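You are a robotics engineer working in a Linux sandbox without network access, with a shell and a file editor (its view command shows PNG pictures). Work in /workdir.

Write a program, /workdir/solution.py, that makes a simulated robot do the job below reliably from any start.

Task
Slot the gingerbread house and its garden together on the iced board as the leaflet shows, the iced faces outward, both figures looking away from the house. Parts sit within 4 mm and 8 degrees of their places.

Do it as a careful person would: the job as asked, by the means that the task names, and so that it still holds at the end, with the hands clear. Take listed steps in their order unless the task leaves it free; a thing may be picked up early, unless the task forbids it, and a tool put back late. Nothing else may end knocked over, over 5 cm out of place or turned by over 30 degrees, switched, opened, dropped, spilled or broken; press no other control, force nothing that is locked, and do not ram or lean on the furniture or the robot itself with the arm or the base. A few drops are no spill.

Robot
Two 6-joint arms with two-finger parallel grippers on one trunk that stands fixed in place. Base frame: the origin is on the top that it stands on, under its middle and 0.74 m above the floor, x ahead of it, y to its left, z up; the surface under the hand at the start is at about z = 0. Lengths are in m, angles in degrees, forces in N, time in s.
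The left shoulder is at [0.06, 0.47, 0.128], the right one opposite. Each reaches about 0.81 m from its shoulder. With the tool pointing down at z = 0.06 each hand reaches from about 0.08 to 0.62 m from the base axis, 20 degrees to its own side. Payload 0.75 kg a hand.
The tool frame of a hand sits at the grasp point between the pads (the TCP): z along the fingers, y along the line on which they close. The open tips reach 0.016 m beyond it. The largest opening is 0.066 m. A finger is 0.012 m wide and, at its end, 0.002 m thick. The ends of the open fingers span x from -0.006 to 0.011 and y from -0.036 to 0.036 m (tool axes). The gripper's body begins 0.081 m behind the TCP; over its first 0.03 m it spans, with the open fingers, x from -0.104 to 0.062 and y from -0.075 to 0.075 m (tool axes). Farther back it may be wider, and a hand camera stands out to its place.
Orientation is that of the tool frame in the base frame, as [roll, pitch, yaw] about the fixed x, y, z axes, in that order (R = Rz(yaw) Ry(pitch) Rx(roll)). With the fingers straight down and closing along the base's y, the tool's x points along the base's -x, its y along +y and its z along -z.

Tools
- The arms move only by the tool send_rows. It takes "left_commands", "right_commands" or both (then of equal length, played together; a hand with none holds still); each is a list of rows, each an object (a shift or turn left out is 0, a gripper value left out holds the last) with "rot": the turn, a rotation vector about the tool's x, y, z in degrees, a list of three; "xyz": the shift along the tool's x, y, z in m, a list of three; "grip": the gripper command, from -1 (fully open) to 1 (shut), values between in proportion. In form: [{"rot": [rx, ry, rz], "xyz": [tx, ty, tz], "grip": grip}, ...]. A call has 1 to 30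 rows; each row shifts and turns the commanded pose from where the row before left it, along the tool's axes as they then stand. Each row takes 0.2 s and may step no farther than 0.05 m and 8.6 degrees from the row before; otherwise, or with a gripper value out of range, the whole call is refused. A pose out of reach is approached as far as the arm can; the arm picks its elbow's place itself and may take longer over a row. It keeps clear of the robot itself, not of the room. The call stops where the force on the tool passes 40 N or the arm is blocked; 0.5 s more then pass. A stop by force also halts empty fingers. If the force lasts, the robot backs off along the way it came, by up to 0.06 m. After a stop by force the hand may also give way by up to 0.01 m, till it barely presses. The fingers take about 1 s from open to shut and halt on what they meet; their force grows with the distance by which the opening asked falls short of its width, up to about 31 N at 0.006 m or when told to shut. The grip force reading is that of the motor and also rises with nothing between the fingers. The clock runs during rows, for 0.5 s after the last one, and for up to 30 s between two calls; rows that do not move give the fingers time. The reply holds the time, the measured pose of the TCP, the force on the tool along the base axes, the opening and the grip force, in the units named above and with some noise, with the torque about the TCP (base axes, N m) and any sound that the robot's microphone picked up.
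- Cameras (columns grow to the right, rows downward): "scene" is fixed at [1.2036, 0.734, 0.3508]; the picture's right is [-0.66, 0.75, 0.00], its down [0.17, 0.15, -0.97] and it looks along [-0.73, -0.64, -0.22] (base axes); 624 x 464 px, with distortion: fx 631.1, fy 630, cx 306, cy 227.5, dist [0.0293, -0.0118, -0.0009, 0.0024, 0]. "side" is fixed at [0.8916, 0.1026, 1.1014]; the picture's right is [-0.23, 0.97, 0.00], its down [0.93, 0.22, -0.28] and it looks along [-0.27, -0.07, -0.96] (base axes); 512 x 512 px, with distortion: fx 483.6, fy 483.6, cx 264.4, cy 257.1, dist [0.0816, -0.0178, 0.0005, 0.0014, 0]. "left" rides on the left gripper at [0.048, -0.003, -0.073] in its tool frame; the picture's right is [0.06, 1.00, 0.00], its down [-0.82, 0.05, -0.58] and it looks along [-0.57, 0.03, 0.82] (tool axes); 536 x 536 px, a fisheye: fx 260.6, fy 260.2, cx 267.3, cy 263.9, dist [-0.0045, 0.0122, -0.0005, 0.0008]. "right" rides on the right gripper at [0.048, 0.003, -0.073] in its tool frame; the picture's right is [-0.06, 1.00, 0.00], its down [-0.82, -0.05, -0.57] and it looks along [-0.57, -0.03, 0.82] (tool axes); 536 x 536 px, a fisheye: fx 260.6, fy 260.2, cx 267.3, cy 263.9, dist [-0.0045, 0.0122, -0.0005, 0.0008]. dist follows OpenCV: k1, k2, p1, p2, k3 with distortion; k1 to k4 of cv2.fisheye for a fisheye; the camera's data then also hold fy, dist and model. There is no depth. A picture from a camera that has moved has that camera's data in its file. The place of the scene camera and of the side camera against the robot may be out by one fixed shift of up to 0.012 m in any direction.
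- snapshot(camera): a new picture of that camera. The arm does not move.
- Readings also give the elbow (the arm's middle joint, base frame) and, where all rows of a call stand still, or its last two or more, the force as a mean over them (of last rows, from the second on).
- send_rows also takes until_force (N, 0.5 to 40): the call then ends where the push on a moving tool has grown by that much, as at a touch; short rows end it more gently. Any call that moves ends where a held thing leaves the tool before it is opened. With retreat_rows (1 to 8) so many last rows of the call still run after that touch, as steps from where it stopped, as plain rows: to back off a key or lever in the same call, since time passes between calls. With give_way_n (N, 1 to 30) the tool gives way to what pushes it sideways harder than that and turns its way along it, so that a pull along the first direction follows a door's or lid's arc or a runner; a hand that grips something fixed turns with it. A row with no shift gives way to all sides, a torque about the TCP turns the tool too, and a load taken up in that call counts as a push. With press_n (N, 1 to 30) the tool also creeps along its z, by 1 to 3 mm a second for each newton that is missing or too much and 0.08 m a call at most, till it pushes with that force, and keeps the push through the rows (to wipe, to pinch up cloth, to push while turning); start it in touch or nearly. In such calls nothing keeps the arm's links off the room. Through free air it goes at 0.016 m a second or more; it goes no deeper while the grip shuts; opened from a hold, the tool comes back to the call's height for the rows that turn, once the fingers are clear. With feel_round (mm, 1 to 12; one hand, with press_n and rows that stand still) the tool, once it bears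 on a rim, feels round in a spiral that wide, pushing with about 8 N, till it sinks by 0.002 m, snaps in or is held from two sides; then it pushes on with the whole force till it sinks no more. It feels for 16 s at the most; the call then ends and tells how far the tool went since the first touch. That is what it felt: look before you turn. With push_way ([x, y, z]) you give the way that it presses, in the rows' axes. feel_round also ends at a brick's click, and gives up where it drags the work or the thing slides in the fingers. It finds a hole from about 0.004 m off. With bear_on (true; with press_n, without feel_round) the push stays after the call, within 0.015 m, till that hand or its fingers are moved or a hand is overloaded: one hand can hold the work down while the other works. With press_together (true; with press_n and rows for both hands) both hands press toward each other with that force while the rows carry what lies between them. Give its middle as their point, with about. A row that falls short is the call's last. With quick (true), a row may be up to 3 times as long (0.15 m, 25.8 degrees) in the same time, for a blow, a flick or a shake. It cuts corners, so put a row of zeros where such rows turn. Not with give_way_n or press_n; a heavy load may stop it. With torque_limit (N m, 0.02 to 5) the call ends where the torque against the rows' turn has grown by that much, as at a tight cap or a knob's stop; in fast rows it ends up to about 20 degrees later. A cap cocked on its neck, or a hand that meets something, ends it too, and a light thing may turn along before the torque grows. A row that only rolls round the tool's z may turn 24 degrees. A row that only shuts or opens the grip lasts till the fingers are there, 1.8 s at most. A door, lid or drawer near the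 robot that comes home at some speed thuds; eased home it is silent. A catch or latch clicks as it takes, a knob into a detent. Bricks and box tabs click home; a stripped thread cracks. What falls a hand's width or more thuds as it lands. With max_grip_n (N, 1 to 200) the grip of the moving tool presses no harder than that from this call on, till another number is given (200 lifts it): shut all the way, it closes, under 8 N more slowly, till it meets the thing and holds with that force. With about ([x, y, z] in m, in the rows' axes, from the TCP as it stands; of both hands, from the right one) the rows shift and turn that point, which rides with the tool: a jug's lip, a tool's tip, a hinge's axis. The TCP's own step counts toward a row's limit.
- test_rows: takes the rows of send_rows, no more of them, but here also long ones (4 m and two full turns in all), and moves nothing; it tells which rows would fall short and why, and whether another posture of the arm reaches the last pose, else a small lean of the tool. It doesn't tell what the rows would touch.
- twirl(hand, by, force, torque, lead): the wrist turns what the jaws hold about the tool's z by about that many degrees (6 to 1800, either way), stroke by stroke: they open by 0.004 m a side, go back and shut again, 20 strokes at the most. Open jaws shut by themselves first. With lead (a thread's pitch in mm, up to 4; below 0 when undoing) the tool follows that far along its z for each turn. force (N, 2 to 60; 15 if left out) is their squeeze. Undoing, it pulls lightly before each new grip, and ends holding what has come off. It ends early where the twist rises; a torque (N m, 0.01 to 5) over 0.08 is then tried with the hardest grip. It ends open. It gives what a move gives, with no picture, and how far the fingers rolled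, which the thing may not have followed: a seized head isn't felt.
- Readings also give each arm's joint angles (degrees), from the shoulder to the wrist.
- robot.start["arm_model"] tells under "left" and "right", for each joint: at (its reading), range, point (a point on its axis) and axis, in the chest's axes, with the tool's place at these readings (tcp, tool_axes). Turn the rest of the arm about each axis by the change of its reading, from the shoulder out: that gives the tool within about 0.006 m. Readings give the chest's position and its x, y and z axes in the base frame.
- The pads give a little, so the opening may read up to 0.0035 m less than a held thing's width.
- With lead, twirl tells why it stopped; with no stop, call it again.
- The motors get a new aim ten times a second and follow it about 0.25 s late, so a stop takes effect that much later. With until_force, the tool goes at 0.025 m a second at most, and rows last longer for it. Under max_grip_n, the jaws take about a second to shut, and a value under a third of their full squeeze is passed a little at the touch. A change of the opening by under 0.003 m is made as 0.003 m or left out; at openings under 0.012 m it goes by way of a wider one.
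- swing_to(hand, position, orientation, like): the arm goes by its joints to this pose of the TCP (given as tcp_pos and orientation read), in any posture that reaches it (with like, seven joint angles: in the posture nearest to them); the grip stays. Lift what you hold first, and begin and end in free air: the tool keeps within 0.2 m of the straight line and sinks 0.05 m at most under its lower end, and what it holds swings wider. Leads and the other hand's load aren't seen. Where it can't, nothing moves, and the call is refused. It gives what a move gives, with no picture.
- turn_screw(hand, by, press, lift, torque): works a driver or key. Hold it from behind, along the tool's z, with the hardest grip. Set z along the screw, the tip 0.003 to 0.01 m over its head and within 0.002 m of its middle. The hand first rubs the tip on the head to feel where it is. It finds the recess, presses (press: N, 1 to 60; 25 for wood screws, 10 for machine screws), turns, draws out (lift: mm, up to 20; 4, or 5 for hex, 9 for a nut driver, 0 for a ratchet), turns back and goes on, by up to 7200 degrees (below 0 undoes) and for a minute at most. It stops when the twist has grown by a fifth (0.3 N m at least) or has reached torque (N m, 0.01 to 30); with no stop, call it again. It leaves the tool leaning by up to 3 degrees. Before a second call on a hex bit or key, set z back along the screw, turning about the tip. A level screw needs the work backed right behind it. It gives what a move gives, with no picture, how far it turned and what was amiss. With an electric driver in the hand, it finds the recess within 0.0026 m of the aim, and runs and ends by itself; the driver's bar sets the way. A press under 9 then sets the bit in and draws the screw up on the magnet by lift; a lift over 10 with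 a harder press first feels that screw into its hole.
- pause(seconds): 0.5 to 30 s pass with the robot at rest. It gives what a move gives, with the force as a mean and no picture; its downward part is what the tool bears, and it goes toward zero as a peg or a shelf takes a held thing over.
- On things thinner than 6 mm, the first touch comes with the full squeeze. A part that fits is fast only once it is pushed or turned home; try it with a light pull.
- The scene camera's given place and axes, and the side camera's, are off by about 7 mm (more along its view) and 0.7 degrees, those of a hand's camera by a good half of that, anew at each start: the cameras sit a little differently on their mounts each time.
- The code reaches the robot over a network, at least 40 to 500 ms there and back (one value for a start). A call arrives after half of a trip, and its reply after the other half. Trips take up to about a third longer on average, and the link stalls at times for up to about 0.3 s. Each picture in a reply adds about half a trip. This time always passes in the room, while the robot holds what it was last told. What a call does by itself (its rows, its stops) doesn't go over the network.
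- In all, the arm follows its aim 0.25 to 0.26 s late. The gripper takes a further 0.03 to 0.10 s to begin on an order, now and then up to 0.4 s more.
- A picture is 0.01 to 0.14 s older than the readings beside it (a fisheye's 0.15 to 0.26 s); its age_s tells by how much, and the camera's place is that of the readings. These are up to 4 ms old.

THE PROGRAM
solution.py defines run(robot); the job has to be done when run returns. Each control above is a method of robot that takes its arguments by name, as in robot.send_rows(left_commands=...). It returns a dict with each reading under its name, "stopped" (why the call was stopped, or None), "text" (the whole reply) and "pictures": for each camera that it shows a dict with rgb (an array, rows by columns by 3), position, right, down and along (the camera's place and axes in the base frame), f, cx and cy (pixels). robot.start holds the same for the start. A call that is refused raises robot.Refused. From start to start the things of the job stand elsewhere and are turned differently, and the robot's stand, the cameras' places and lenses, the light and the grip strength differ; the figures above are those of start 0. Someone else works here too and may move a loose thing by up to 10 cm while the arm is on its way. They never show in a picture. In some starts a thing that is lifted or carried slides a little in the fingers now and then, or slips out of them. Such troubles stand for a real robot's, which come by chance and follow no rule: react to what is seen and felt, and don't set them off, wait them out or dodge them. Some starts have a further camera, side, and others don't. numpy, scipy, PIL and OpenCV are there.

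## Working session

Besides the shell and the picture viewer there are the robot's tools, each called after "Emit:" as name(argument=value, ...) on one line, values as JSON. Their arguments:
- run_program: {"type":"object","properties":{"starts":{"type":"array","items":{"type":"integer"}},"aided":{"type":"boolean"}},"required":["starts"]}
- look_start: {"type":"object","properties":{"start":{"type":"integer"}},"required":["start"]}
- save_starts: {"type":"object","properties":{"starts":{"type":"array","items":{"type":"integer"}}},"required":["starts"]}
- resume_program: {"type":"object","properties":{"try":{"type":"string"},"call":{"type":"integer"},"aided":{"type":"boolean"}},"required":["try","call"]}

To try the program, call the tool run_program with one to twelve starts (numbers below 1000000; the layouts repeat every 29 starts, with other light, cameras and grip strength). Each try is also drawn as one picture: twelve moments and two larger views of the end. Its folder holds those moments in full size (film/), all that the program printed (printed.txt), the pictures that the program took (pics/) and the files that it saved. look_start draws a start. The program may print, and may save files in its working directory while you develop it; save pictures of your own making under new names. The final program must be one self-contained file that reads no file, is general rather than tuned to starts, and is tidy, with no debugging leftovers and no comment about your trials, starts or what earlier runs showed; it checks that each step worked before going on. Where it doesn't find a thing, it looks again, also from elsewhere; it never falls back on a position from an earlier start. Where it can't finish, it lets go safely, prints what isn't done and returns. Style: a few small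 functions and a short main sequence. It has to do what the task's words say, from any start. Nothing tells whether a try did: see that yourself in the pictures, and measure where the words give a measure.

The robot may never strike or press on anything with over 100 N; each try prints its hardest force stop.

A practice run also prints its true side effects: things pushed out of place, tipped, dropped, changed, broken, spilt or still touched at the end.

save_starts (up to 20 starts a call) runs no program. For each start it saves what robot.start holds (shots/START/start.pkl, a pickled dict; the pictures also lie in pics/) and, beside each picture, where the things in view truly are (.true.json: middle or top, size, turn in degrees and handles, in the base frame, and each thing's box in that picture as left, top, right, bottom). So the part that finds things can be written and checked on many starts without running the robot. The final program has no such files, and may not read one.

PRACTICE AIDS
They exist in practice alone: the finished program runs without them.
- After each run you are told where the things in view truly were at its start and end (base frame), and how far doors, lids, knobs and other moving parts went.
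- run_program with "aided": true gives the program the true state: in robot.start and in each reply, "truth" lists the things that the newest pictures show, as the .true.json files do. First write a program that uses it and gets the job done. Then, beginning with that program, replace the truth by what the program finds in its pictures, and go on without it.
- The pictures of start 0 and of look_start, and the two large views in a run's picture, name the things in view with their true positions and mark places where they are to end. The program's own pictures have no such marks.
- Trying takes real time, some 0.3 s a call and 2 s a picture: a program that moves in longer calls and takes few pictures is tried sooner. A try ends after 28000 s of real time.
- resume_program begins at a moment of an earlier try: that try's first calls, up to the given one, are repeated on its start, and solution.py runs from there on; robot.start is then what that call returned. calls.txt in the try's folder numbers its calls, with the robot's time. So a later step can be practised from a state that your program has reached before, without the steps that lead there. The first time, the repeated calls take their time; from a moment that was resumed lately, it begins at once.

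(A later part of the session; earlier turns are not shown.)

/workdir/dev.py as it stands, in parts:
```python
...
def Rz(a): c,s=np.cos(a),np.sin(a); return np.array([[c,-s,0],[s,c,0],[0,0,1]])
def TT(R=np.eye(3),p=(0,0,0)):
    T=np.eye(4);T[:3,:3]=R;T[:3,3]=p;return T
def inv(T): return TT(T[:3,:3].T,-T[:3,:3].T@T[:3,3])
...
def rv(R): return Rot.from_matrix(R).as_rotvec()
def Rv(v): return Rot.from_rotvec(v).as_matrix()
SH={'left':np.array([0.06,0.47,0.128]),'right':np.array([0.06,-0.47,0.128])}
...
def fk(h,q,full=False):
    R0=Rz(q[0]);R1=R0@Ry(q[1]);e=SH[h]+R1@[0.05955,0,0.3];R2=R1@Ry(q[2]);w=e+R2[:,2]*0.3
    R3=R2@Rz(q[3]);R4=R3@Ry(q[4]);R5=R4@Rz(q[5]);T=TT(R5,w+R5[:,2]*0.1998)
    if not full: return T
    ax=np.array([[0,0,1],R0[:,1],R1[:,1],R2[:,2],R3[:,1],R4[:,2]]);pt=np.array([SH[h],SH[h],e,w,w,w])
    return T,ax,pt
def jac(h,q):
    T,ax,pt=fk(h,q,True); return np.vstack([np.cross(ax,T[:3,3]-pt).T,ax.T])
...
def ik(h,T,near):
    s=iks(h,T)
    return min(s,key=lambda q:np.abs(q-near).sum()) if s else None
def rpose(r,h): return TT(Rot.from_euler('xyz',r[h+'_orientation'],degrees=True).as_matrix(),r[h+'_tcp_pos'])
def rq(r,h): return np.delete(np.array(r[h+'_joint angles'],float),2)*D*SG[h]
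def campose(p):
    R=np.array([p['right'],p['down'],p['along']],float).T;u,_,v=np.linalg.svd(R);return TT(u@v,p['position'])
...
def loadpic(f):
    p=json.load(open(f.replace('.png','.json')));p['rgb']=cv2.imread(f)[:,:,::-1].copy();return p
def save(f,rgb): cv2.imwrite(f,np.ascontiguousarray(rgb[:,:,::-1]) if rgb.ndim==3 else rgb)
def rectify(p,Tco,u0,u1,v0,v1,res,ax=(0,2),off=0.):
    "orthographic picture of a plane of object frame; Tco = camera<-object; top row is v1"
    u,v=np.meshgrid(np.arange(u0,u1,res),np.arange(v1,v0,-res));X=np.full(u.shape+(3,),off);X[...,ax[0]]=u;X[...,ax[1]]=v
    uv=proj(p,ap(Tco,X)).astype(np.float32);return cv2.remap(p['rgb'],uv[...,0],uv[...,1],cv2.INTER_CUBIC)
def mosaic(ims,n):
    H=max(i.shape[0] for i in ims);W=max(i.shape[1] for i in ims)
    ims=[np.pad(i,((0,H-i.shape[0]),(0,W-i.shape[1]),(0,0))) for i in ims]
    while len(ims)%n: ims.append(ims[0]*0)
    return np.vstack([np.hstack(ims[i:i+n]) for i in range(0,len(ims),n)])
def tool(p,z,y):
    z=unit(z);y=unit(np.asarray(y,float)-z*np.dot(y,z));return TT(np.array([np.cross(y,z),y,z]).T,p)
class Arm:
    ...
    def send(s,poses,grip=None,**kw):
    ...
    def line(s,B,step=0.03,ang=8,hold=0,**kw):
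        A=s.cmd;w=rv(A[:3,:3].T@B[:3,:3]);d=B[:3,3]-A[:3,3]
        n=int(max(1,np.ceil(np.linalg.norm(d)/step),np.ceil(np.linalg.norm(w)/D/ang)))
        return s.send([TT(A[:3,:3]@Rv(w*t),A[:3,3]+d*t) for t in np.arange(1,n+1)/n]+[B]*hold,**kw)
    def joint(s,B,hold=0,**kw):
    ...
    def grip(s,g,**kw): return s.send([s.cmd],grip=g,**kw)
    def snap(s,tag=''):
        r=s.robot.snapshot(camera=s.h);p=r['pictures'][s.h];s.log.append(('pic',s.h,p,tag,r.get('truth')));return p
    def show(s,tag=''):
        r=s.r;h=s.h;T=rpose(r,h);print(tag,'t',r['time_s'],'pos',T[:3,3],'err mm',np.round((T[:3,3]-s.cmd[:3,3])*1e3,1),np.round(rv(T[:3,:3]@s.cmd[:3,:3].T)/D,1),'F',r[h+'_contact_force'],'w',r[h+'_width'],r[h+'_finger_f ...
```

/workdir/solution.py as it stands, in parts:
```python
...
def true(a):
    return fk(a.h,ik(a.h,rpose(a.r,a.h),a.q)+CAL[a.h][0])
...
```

View /workdir/w/m.png

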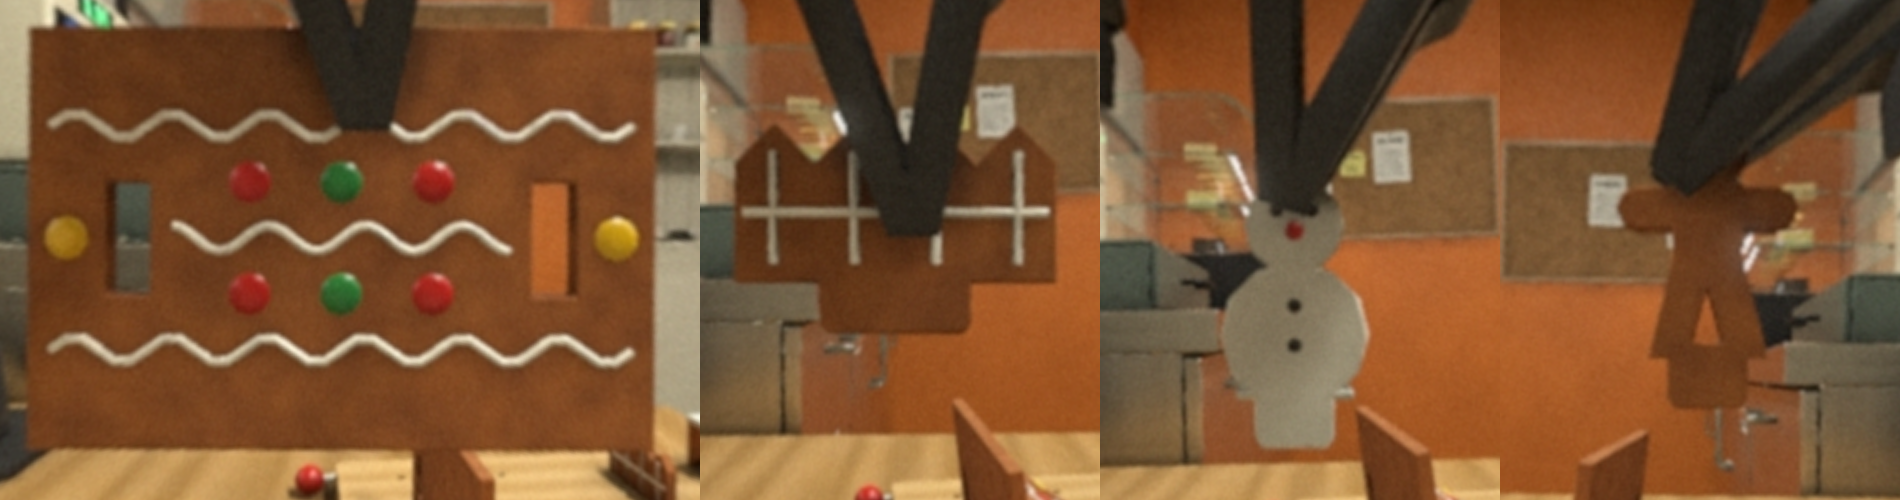

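View /workdir/w/m2.png

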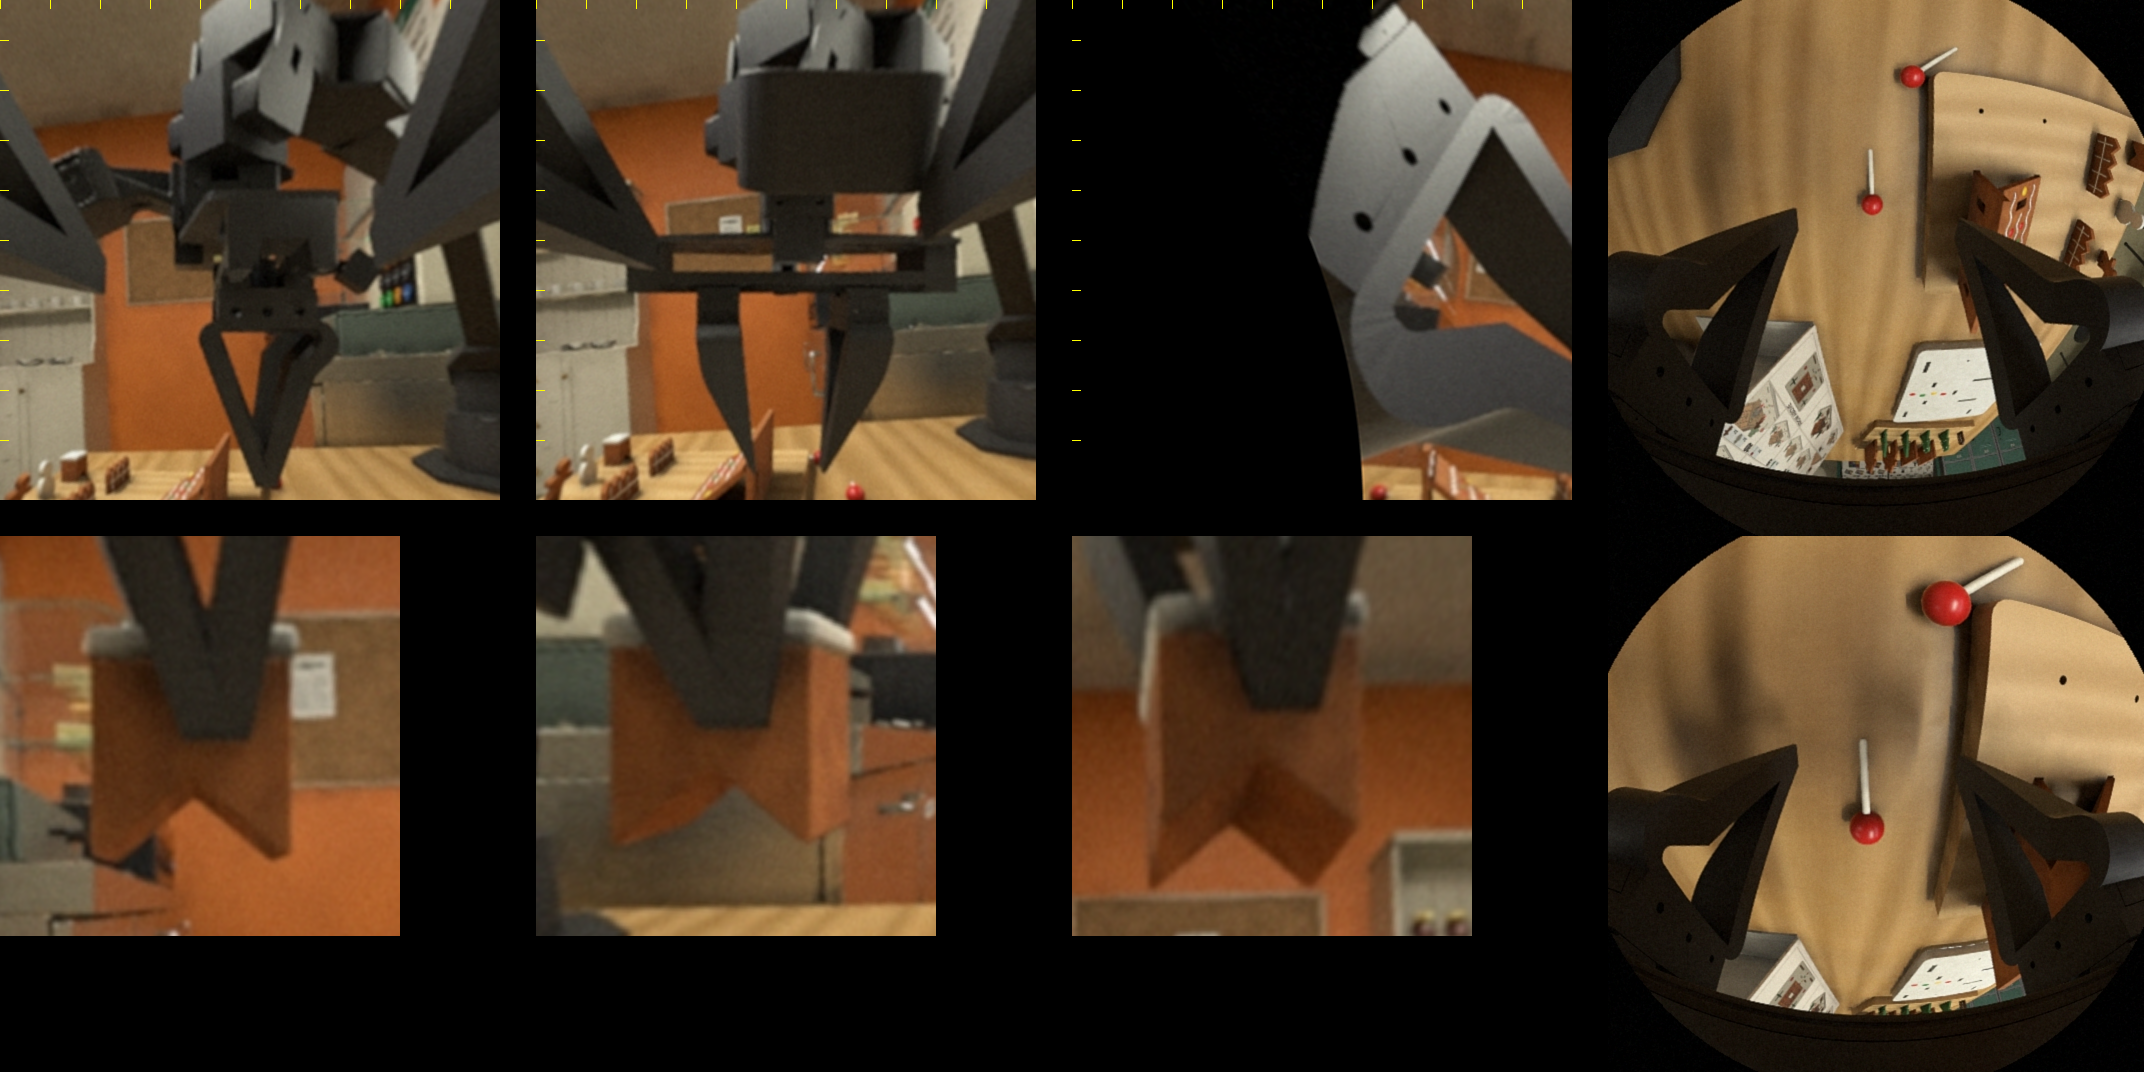

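```bash
cd /workdir
python3 - <<'E'
from ef import *
ims=[]
for s in range(29):
    p=loadpic(f'shots/{s}/pics/000_side.png')
    T=inv(campose(p))@TT(Rz(np.pi/2))  # u=+y base, v=-x base
    im=rectify(p,T,-.6,.6,-.76,-.12,0.003,ax=(0,1),off=0.005)
    for h in SH:
        cv2.circle(im,(int((SH[h][1]+.6)/.003),int((0.06-.12)/.003)),int(.585/.003),(0,255,255),1)
    for x in (.2,.3,.4,.5,.6,.7): cv2.line(im,(0,int((x-.12)/.003)),(8,int((x-.12)/.003)),(255,255,255))
    cv2.putText(im,str(s),(12,14),0,0.5,(255,255,0),2);ims.append(im)
save('w/m.png',mosaic(ims,5))
E
```

```text
(no output)
```

View /workdir/w/m.png

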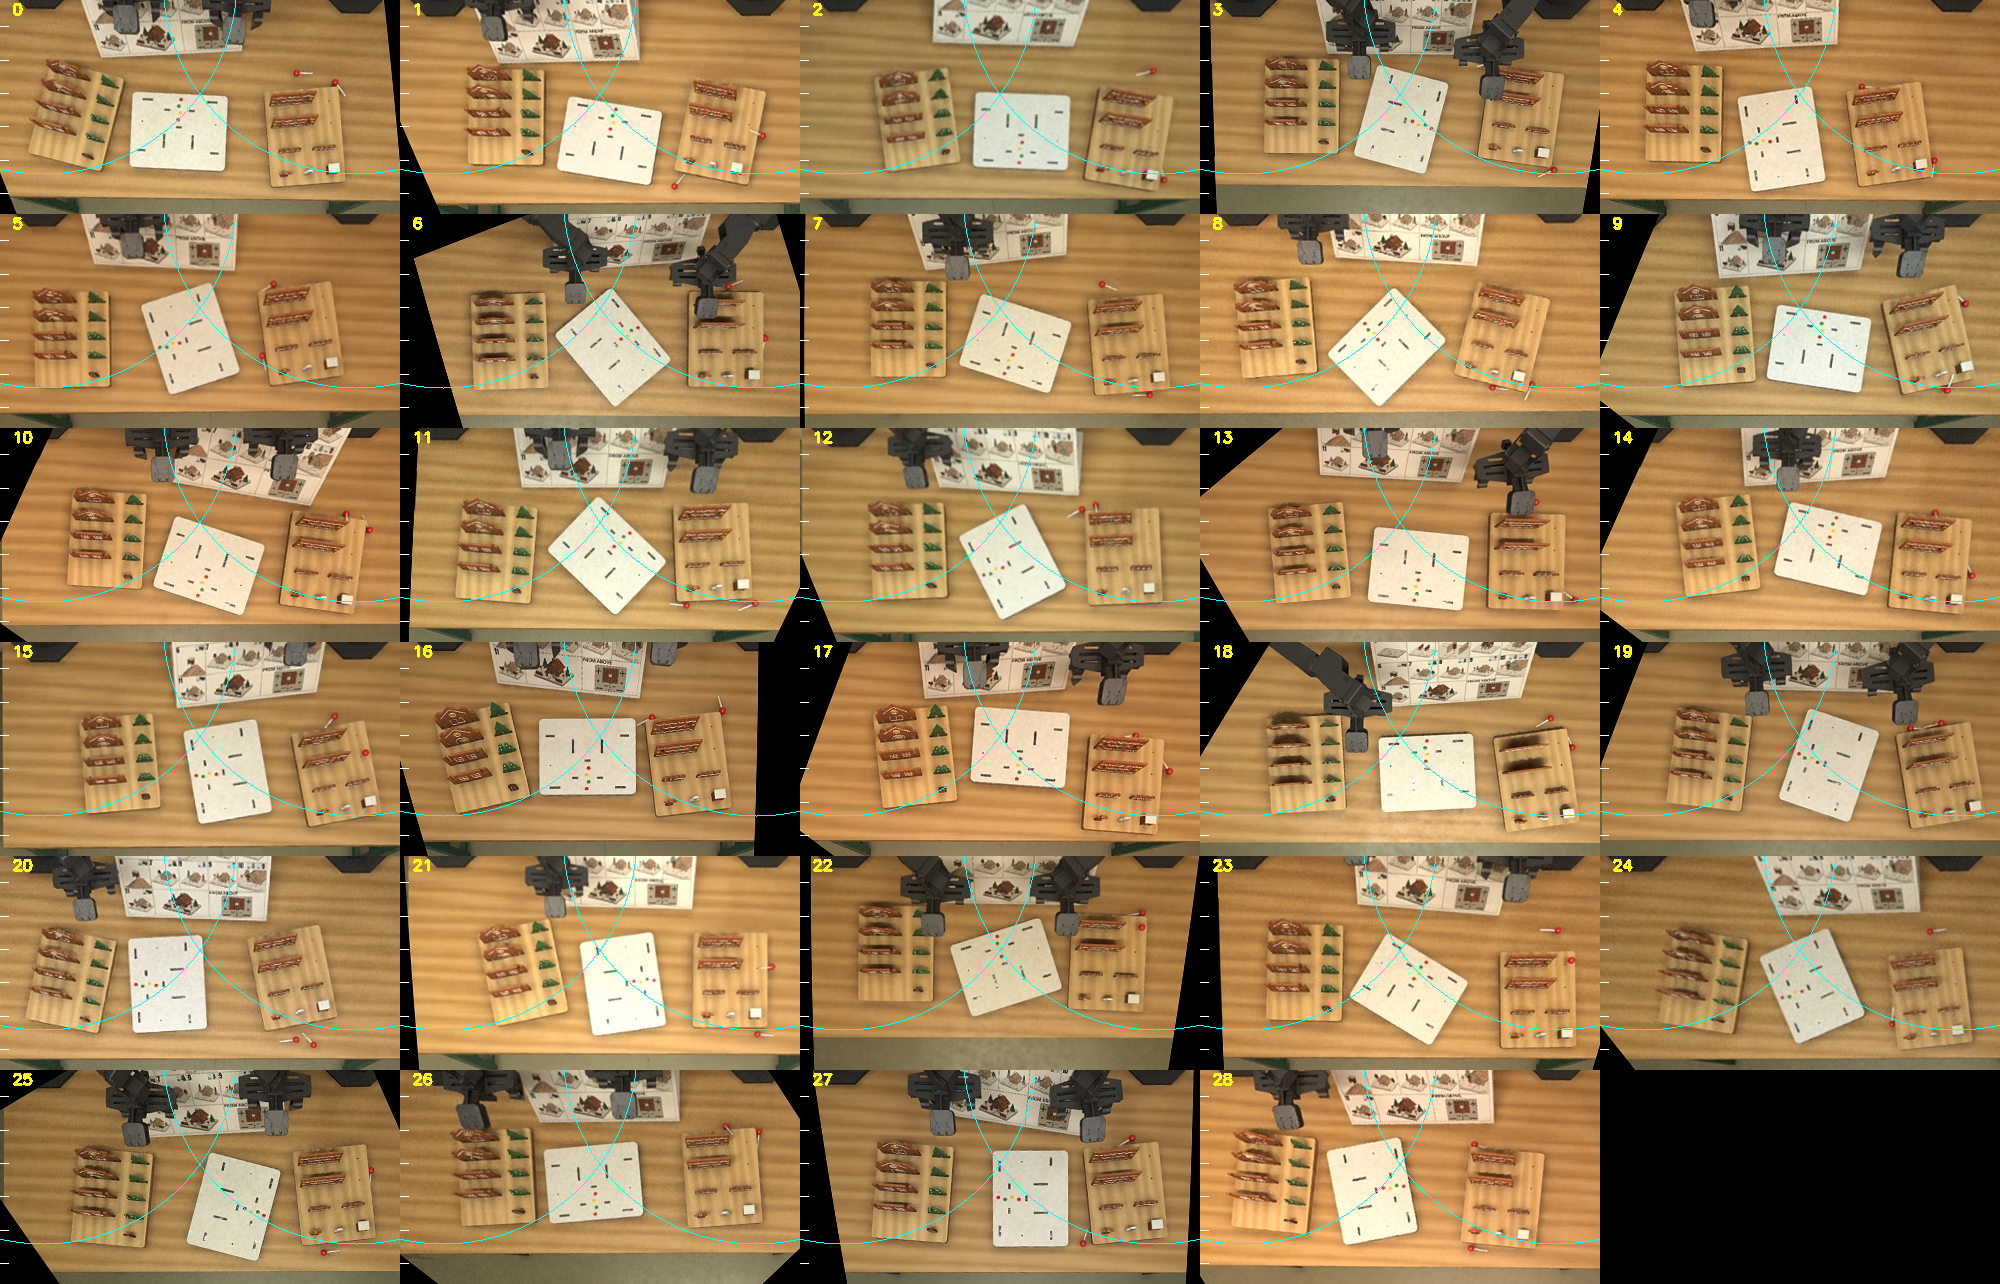

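```bash
cd /workdir; cat > solution.py <<'E'
import sys; sys.path.insert(0,'/workdir')
from dev import *
CAL={h:pickle.load(open(f'/workdir/w/cal0_{h}.pkl','rb')) for h in SH}
def true(a): return fk(a.h,ik(a.h,rpose(a.r,a.h),a.q)+CAL[a.h][0])
def qof(a,T,near=None):
    q=ik(a.h,T,a.q if near is None else near); return None if q is None else q-CAL[a.h][0]
def settle(a,q,n=6,tol=0.0006):
    T=fk(a.h,q)
    for i in range(n):
        M=rpose(a.r,a.h);e=T[:3,3]-M[:3,3];w=rv(T[:3,:3]@M[:3,:3].T)
        if np.linalg.norm(e)<tol: break
        a.line(TT(Rv(w*0.8)@a.cmd[:3,:3],a.cmd[:3,3]+e*0.9),hold=1)
def board(r): return [(t['centre'],t['yaw']) for t in r['truth'] if 'board' in t['name']]
def run(robot):
    log=[];L=Arm(robot,'left',log);R=Arm(robot,'right',log)
    L.line(TT(L.cmd[:3,:3],[0.33,0.4,0.25]))
    for a,q0 in ((R,[40,20,75,10,70,30]),(R,[45,42,45,-20,50,-30]),(L,[-30,25,70,20,60,10])):
        q=np.array(q0)*D;a.joint(q,hold=1);log.append(('mark',))
        for i in range(3): a.send([a.cmd])
        st=np.array([0.1,0.3,0.25,0.15,0.15,0.15])*D
        for sgn,n in ((-1,14),(1,16),(-1,4)):
            for i in range(n): q=q+sgn*st;a.send([fk(a.h,q)])
        q=q-np.array([3,5,4,5,5,5])*D;a.joint(q)
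        for i in range(4): a.send([a.cmd])
        q=q+np.array([3,5,4,5,5,5])*D;a.joint(q)
        for i in range(4): a.send([a.cmd])
        if a is R and q0[0]==45: a.joint(np.array([20,0,80,0,90,0])*D)
    L.joint(np.array([-10,0,80,0,90,0])*D);log.append(('mark',))
    a=R;Tb=TT(Rz(-92*D),[0.527,-0.053,0.018])
    G=Tb@tool([0.095,-0.1017,0.016+0.03],[0,0,-1],[0,1,0])
    if abs(qof(a,G)[5])>100*D: G=G@TT(Rz(np.pi))
    a.joint(qof(a,TT(p=[0,0,0.06])@G),grip=1-2*0.021/0.066);a.joint(qof(a,G),hold=1);settle(a,qof(a,G));a.snap()
    G=TT(p=[0,0,-0.036])@G;a.joint(qof(a,G),hold=2);settle(a,qof(a,G),3);a.show('in');a.snap();print((true(a)-G)[:3,3])
    a.grip(1);a.show('grip');a.snap()
    for i in range(4):
        a.line(TT(p=[-0.012,0.004,0])@a.cmd,step=0.004);a.show('pull');print(board(robot.snapshot(camera='side')))
    c=np.array([0.48,-0.04,0])
    for i in range(6):
        a.line(TT(p=c)@TT(Rz(-7*D))@TT(p=-c)@a.cmd,step=0.004);a.show('turn');print(board(robot.snapshot(camera='side')))
    a.grip(0.2);a.line(TT(p=[0,0,0.1])@a.cmd)
    pickle.dump(log,open('log.pkl','wb'))
E
```

```text
(no output)
```

Emit:
run_program(starts=[0], aided=true)

```text
start 0: the program ran to its end; ended at 165 s after 185 calls; force stops 0; side effects: none; picture: runs/008_start0/film.png
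truly, at the start (base frame, m): iced house board middle [0.527, -0.053, 0.009], turned -92.0 degrees; chocolate door middle [0.609, -0.312, 0.035], turned 76.0 degrees; door gable middle [0.422, -0.379, 0.058], turned 76.0 degrees; window gable middle [0.369, -0.366, 0.058], turned 76.0 degrees; gingerbread man middle [0.654, 0.259, 0.04], turned 95.0 degrees; sugar snowman middle [0.648, 0.329, 0.038], turned 95.0 degrees; gingerbread wall middle [0.476, -0.393, 0.043], turned 76.0 degrees; lower tree half middle [0.503, -0.281, 0.042], turned 76.0 degrees; upper tree half middle [0.45, -0.268, 0.047], turned 76.0 degrees; gingerbread fence middle [0.583, 0.273, 0.031], turned 95.0 degrees; gingerbread wall middle [0.529, -0.406, 0.043], turned 76.0 degrees; lower tree half middle [0.557, -0.294, 0.042], turned 76.0 degrees; upper tree half middle [0.396, -0.255, 0.047], turned 76.0 degrees; gingerbread fence middle [0.574, 0.372, 0.031], turned 95.0 degrees; gingerbread roof middle [0.507, 0.281, 0.05], turned 95.0 degrees; red lollipop middle [0.345, 0.314, 0.007], turned 6.0 degrees
truly, at the end (base frame, m): iced house board middle [0.479, -0.022, 0.009], turned -127.0 degrees; chocolate door middle [0.609, -0.312, 0.035], turned 76.0 degrees; door gable middle [0.422, -0.379, 0.058], turned 76.0 degrees; window gable middle [0.369, -0.366, 0.058], turned 76.0 degrees; gingerbread man middle [0.654, 0.259, 0.04], turned 95.0 degrees; sugar snowman middle [0.648, 0.329, 0.038], turned 95.0 degrees; gingerbread wall middle [0.476, -0.393, 0.043], turned 76.0 degrees; lower tree half middle [0.503, -0.281, 0.042], turned 76.0 degrees; upper tree half middle [0.45, -0.268, 0.047], turned 76.0 degrees; gingerbread fence middle [0.583, 0.273, 0.031], turned 95.0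 degrees; gingerbread wall middle [0.529, -0.406, 0.043], turned 76.0 degrees; lower tree half middle [0.557, -0.294, 0.042], turned 76.0 degrees; upper tree half middle [0.396, -0.255, 0.047], turned 76.0 degrees; gingerbread fence middle [0.574, 0.372, 0.031], turned 95.0 degrees; gingerbread roof middle [0.507, 0.281, 0.05], turned 95.0 degrees; red lollipop middle [0.345, 0.314, 0.007], turned 6.0 degrees
in t 144.5 pos [ 0.4218 -0.1445  0.0285] err mm [2.1 2.1 7.5] [ 0.9 -0.6 -0.1] F [-1.6, -0.3, 2.5] w 0.0208 0.0 None
[ 0.     -0.0006 -0.001 ]
grip t 145.6 pos [ 0.4216 -0.1446  0.0284] err mm [1.9 2.  7.4] [ 0.9 -0.6 -0.2] F [-4.2, -3.2, 3.5] w 0.0155 30.7 None
pull t 147.2 pos [ 0.4184 -0.1447  0.0282] err mm [10.7 -2.1  7.2] [ 0.8 -1.  -0.7] F [19.1, 10.4, 8.7] w 0.0155 31.0 None
[([0.525, -0.054, 0.009], -92.0)]
pull t 148.7 pos [ 0.4082 -0.1436  0.0282] err mm [12.5 -5.   7.2] [ 0.5 -1.  -1.6] F [18.6, 7.7, 9.3] w 0.0155 30.9 None
[([0.517, -0.055, 0.009], -94.0)]
pull t 150.2 pos [ 0.3972 -0.1401  0.0278] err mm [13.5 -5.5  6.8] [ 0.3 -1.  -2. ] F [18.2, 8.2, 10.7] w 0.0155 31.1 None
[([0.507, -0.053, 0.009], -94.0)]
pull t 151.8 pos [ 0.3849 -0.1364  0.0278] err mm [13.2 -5.8  6.8] [ 0.3 -1.  -2.2] F [18.0, 7.5, 9.2] w 0.0155 30.2 None
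[([0.496, -0.05, 0.009], -95.0)]
turn t 153.5 pos [ 0.3695 -0.1221  0.0277] err mm [ 8.  -5.4  6.7] [ 0.2 -1.   0.5] F [6.7, -0.3, 8.1] w 0.0155 31.1 None
[([0.485, -0.042, 0.009], -98.0)]
turn t 155.2 pos [ 0.3551 -0.1051  0.0281] err mm [ 2.1 -3.4  7.1] [ 0.5 -0.4  1.7] F [-6.7, -10.6, 2.4] w 0.0155 31.2 None
[([0.477, -0.035, 0.009], -103.0)]
turn t 156.9 pos [ 0.3491 -0.0878  0.0278] err mm [ 2.7 -2.   6.8] [ 0.5 -0.6  2.3] F [-5.8, -11.1, 3.7] w 0.0155 30.6 None
[([0.478, -0.03, 0.009], -109.0)]
turn t 158.7 pos [ 0.3424 -0.0718  0.0281] err mm [ 0.5 -2.6  7.1] [ 0.7 -0.6  2.1] F [-8.7, -13.8, 2.4] w 0.0158 31.2 None
[([0.476, -0.028, 0.009], -115.0)]
turn t 160.4 pos [ 0.3401 -0.0539  0.0281] err mm [ 0.8 -1.8  7.1] [ 0.6 -0.6  2. ] F [-9.1, -14.9, 1.0] w 0.0162 31.2 None
[([0.477, -0.024, 0.009], -121.0)]
turn t 162.1 pos [ 0.3396 -0.0363  0.0281] err mm [ 0.7 -1.4  7.1] [ 0.6 -0.5  2.2] F [-10.1, -15.6, 0.9] w 0.0162 31.5 None
[([0.479, -0.021, 0.009], -128.0)]
```

```bash
cd /workdir
python3 - <<'E'
from ef import *
log=pickle.load(open('runs/008_start0/log.pkl','rb'))
def qfine(r,h):
    q=rq(r,h);T=rpose(r,h);q0=q.copy()
    for _ in range(2):
        F,ax,pt=fk(h,q,True);J=jac(h,q);Je=np.zeros((3,6));Je[:,:2]=np.cross(ax[:2],pt[2]-pt[:2]).T
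        A=np.vstack([J[:3]/3e-5,J[3:]/5e-4,np.eye(6)/5e-4]);b=np.r_[(T[:3,3]-F[:3,3])/3e-5,rv(T[:3,:3]@F[:3,:3].T)/5e-4,(q0-q)/5e-4]
        q=q+np.linalg.lstsq(A,b,rcond=None)[0]
    return q
seg=0;i=0
for e in log:
    if e[0]=='mark': seg+=1;i=0;continue
    if e[0]!='move' or seg not in(1,2): continue
    h=e[1];r=e[3];q=qfine(r,h);qc=ik(h,e[2],q);tau=jac(h,q).T@np.r_[r[h+'_contact_force'],r[h+'_torque']]
    if seg==1 and i<47 or seg==2 and i<47 and (i%3==0 or i>36): print(seg,i,'q',np.round(q/D,2),'c-q',np.round((qc-q)/D,2),'tau',np.round(tau[:3],1))
    i+=1
E
```

```text
1 0 q [40.07 19.44 74.4   9.97 70.4  30.15] c-q [-0.07  0.56  0.6   0.03 -0.4  -0.15] tau [ 0.3 -2.9 -2. ]
1 1 q [40.06 19.48 74.47  9.99 70.37 30.14] c-q [-0.06  0.52  0.53  0.01 -0.37 -0.14] tau [ 0.6 -1.7 -1.3]
1 2 q [40.04 19.5  74.49 10.01 70.36 30.13] c-q [-0.04  0.5   0.51 -0.01 -0.36 -0.13] tau [-0.  -2.  -1.4]
1 3 q [39.98 19.49 74.51  9.96 70.19 30.03] c-q [-0.08  0.21  0.24 -0.11 -0.34 -0.18] tau [0.2 0.1 0.9]
1 4 q [39.77 19.48 74.41 10.02 70.02 29.75] c-q [ 0.03 -0.08  0.09 -0.32 -0.32 -0.05] tau [0.7 0.2 0.5]
1 5 q [39.64 19.5  74.37 10.02 69.98 29.63] c-q [ 0.06 -0.4  -0.12 -0.47 -0.43 -0.08] tau [0.9 2.7 4. ]
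1 6 q [39.58 19.49 74.32  9.66 69.61 29.62] c-q [ 0.02 -0.69 -0.32 -0.26 -0.21 -0.22] tau [-0.1  0.8 -0.2]
1 7 q [39.53 19.49 73.89  9.37 69.6  29.62] c-q [-0.03 -0.99 -0.14 -0.12 -0.35 -0.37] tau [0.2 2.3 2.5]
1 8 q [39.29 19.47 73.87  9.5  69.4  29.3 ] c-q [ 0.11 -1.27 -0.37 -0.4  -0.3  -0.2 ] tau [-0.1  2.4  1.2]
1 9 q [39.26 19.38 73.61  9.28 69.1  29.3 ] c-q [ 0.04 -1.48 -0.36 -0.33 -0.15 -0.35] tau [-0.1  1.  -2.2]
1 10 q [39.12 19.19 73.58  9.27 68.99 28.59] c-q [ 0.08 -1.59 -0.58 -0.47 -0.19  0.21] tau [0.5 2.7 1.1]
1 11 q [39.   18.85 73.22  9.12 68.94 28.51] c-q [ 0.1  -1.55 -0.47 -0.47 -0.29  0.14] tau [-0.3  1.7 -0.8]
1 12 q [38.92 18.67 72.97  8.97 68.86 28.39] c-q [ 0.08 -1.67 -0.47 -0.47 -0.36  0.11] tau [-0.3  3.3  1.7]
1 13 q [38.82 18.21 72.7   8.84 68.49 28.21] c-q [ 0.08 -1.51 -0.45 -0.49 -0.14  0.14] tau [ 0.2  1.2 -1.5]
1 14 q [38.73 18.16 72.36  8.73 68.44 28.14] c-q [ 0.07 -1.76 -0.36 -0.53 -0.24  0.06] tau [0.2 3.5 1.9]
1 15 q [38.63 17.93 72.08  8.53 68.37 28.02] c-q [ 0.07 -1.83 -0.33 -0.48 -0.32  0.03] tau [0.9 2.7 1.2]
1 16 q [38.52 17.37 71.94  8.4  67.92 27.91] c-q [ 0.08 -1.57 -0.44 -0.5  -0.02 -0.01] tau [-0.2  1.4 -1.6]
1 17 q [38.52 17.3  71.92  8.36 67.81 27.89] c-q [ 0.18 -1.2  -0.17 -0.31  0.24  0.16] tau [-0.2  0.9 -1.7]
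1 18 q [38.59 17.3  72.31  8.37 67.82 27.96] c-q [ 0.21 -0.9  -0.31 -0.17  0.38  0.24] tau [-0.8  0.2 -2.7]
1 19 q [38.62 17.25 72.34  8.7  68.13 28.03] c-q [ 0.28 -0.55 -0.09 -0.35  0.22  0.32] tau [-0.4 -0.5 -2.8]
1 20 q [38.8  17.25 72.37  8.7  68.4  28.32] c-q [ 0.2  -0.25  0.13 -0.2   0.1   0.18] tau [-0.1 -0.5 -0.8]
1 21 q [38.89 17.26 72.69  8.92 68.5  28.43] c-q [ 0.21  0.04  0.06 -0.27  0.15  0.22] tau [-0.5 -0.1  0.2]
1 22 q [38.93 17.28 72.68  8.99 68.58 28.5 ] c-q [ 0.27  0.32  0.32 -0.19  0.22  0.3 ] tau [-0.6 -2.  -2.4]
1 23 q [39.01 17.28 73.55  9.28 68.67 28.53] c-q [ 0.29  0.62 -0.3  -0.33  0.28  0.42] tau [-0.5 -1.6 -2. ]
1 24 q [39.1  17.29 73.61  9.52 68.73 28.62] c-q [ 0.3   0.91 -0.11 -0.42  0.37  0.48] tau [-0.3 -1.5 -1.2]
1 25 q [39.34 17.54 73.81  9.4  68.91 28.95] c-q [ 0.16  0.96 -0.06 -0.15  0.34  0.3 ] tau [-0.2 -1.5 -0.3]
1 26 q [39.32 17.7  74.23  9.71 69.09 28.92] c-q [ 0.28  1.1  -0.23 -0.31  0.31  0.48] tau [ 0.4 -2.3 -1.8]
1 27 q [39.36 18.1  74.3   9.91 69.28 28.97] c-q [ 0.34  1.   -0.05 -0.36  0.27  0.58] tau [-0.4 -2.  -1.5]
1 28 q [39.55 18.57 74.36  9.91 69.57 29.24] c-q [ 0.25  0.83  0.14 -0.21  0.13  0.46] tau [ 0.2 -1.5 -0.2]
1 29 q [39.69 18.8  74.73  9.96 69.83 29.82] c-q [ 0.21  0.9   0.02 -0.11  0.02  0.03] tau [-0.4 -1.   0.3]
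1 30 q [39.71 18.99 75.14 10.28 69.81 29.82] c-q [ 0.29  1.01 -0.14 -0.28  0.19  0.18] tau [-0.4 -2.4 -2.1]
1 31 q [39.88 19.57 75.17 10.49 70.16 30.01] c-q [ 0.22  0.73  0.08 -0.34 -0.01  0.14] tau [ 0.3 -0.3  2. ]
1 32 q [40.   19.75 75.17 10.5  70.17 30.13] c-q [ 0.2   0.85  0.33 -0.2   0.13  0.17] tau [-0.3 -1.5 -0.8]
1 33 q [40.02 19.88 75.18 10.5  70.38 30.12] c-q [ 0.08  0.42  0.07 -0.35 -0.23  0.03] tau [-0.1 -0.3  0.7]
1 34 q [39.91 19.89 75.15 10.52 70.27 30.  ] c-q [ 0.09  0.11 -0.15 -0.52 -0.27 -0.  ] tau [0.7 0.6 1.7]
1 35 q [39.92 19.89 75.01 10.1  70.28 30.03] c-q [-0.02 -0.19 -0.26 -0.25 -0.43 -0.18] tau [0.4 2.  3.6]
1 36 q [39.69 19.89 74.49 10.13 70.3  29.81] c-q [ 0.11 -0.49  0.01 -0.43 -0.6  -0.11] tau [0.7 2.2 3.7]
1 37 q [36.7  15.61 71.78  5.32 64.79 24.85] c-q [ 0.1  -1.21 -1.28 -0.62 -0.09 -0.15] tau [0.3 3.3 1.9]
1 38 q [36.66 15.55 71.78  5.27 64.7  24.81] c-q [ 0.14 -1.15 -1.28 -0.57  0.   -0.11] tau [0.  2.8 1.2]
1 39 q [36.65 15.5  71.77  5.28 64.65 24.79] c-q [ 0.15 -1.1  -1.27 -0.58  0.05 -0.09] tau [0.2 2.8 1.1]
1 40 q [36.65 15.49 71.71  5.26 64.67 24.78] c-q [ 0.15 -1.09 -1.21 -0.56  0.03 -0.08] tau [0.4 2.9 0.8]
1 41 q [36.66 15.47 71.69  5.2  64.61 24.85] c-q [ 0.14 -1.07 -1.19 -0.5   0.09 -0.15] tau [0.8 2.8 1. ]
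1 42 q [39.24 18.51 74.26  9.68 69.42 29.28] c-q [0.56 0.89 0.24 0.02 0.28 0.42] tau [-0.3 -2.3 -1.9]
1 43 q [39.33 18.5  74.48  9.66 69.41 29.39] c-q [0.47 0.9  0.02 0.04 0.29 0.31] tau [-0.4 -2.5 -1.7]
1 44 q [39.34 18.53 74.48  9.67 69.44 29.4 ] c-q [0.46 0.87 0.02 0.03 0.26 0.3 ] tau [-0.  -1.6 -1.2]
1 45 q [39.37 18.58 74.5   9.68 69.41 29.41] c-q [ 0.43  0.82 -0.    0.02  0.29  0.29] tau [-0.3 -2.3 -1.6]
1 46 q [39.38 18.59 74.53  9.68 69.42 29.41] c-q [ 0.42  0.81 -0.03  0.02  0.28  0.29] tau [-0.6 -1.3 -0.9]
2 0 q [ 44.95  41.71  44.78 -19.9   50.67 -29.46] c-q [ 0.05  0.29  0.22 -0.1  -0.67 -0.54] tau [-1.4  0.   2.3]
2 3 q [ 44.97  41.77  44.52 -19.97  50.41 -29.9 ] c-q [-0.07 -0.07  0.23 -0.18 -0.56 -0.25] tau [-0.4 -1.4 -0.7]
2 6 q [ 44.66  41.73  43.71 -20.21  50.22 -30.68] c-q [-0.06 -0.93  0.29 -0.39 -0.82  0.08] tau [-0.6  3.   3.8]
2 9 q [ 44.38  41.72  43.01 -20.67  49.78 -31.11] c-q [-0.08 -1.82  0.24 -0.38 -0.83  0.06] tau [-0.1  3.8  2.8]
2 12 q [ 43.96  41.26  42.47 -20.86  49.1  -31.86] c-q [ 0.04 -2.26  0.03 -0.64 -0.6   0.36] tau [ 1.4  2.7 -0.5]
2 15 q [ 43.67  39.99  42.   -21.69  48.08 -32.11] c-q [ 0.03 -1.89 -0.25 -0.26 -0.03  0.16] tau [ 2.6 -0.6 -4.8]
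2 18 q [ 43.59  39.69  41.8  -21.38  48.4  -32.06] c-q [ 0.21 -1.29  0.2  -0.42 -0.2   0.26] tau [ 0.8  0.6 -2.1]
2 21 q [ 43.77  39.67  42.72 -21.09  48.72 -31.65] c-q [ 0.33 -0.37  0.03 -0.26 -0.07  0.3 ] tau [ 0.7 -2.8 -4.2]
2 24 q [ 44.26  39.67  43.59 -21.09  48.89 -30.69] c-q [ 0.14  0.53 -0.09  0.19  0.21 -0.21] tau [-0.2 -2.8 -2.2]
2 27 q [ 44.5   40.29  44.71 -20.18  49.5  -30.6 ] c-q [ 0.2   0.81 -0.46 -0.27  0.05  0.15] tau [ 0.3 -2.  -1.2]
2 30 q [ 44.82  41.12  45.47 -20.07  49.77 -29.88] c-q [ 0.18  0.88 -0.47  0.07  0.23 -0.12] tau [-0.4 -2.  -1. ]
2 33 q [ 45.02  42.08  45.22 -19.56  50.81 -29.79] c-q [ 0.08  0.22  0.03 -0.29 -0.66 -0.06] tau [-1.7  2.2  4.9]
2 36 q [ 44.79  42.09  44.38 -19.68  50.37 -30.62] c-q [ 0.01 -0.69  0.12 -0.62 -0.67  0.32] tau [0.7 1.3 1.4]
2 37 q [ 41.61  37.93  42.36 -24.8   44.35 -35.08] c-q [ 0.19 -1.53 -1.86 -0.5   0.35 -0.22] tau [0.3 3.7 1.5]
2 38 q [ 41.58  37.89  42.32 -24.91  44.2  -35.1 ] c-q [ 0.22 -1.49 -1.82 -0.39  0.5  -0.2 ] tau [0.4 2.6 0.3]
2 39 q [ 41.58  37.84  42.29 -24.88  44.18 -35.08] c-q [ 0.22 -1.44 -1.79 -0.42  0.52 -0.22] tau [ 1.4  2.2 -0.1]
2 40 q [ 41.59  37.82  42.28 -24.97  44.17 -35.06] c-q [ 0.21 -1.42 -1.78 -0.33  0.53 -0.24] tau [1.9 2.8 0.1]
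2 41 q [ 41.58  37.78  42.27 -24.97  44.19 -35.06] c-q [ 0.22 -1.38 -1.77 -0.33  0.51 -0.24] tau [1.1 2.9 0.4]
2 42 q [ 44.54  40.48  44.82 -20.28  49.43 -30.27] c-q [ 0.26  0.92 -0.32 -0.02  0.27 -0.03] tau [-0.6 -2.5 -2. ]
2 43 q [ 44.55  40.49  45.21 -20.33  49.41 -30.1 ] c-q [ 0.25  0.91 -0.71  0.03  0.29 -0.2 ] tau [-0.5 -1.4  0.1]
2 44 q [ 44.56  40.52  45.18 -20.3   49.46 -30.11] c-q [ 0.24  0.88 -0.68 -0.    0.24 -0.19] tau [-1.3 -0.8  0.5]
2 45 q [ 44.58  40.53  45.19 -20.3   49.46 -30.1 ] c-q [ 0.22  0.87 -0.69 -0.    0.24 -0.2 ] tau [ 0.1 -0.9  0.3]
2 46 q [ 44.58  40.55  45.21 -20.29  49.46 -30.09] c-q [ 0.22  0.85 -0.71 -0.01  0.24 -0.21] tau [-0.6 -0.5  0.7]
```

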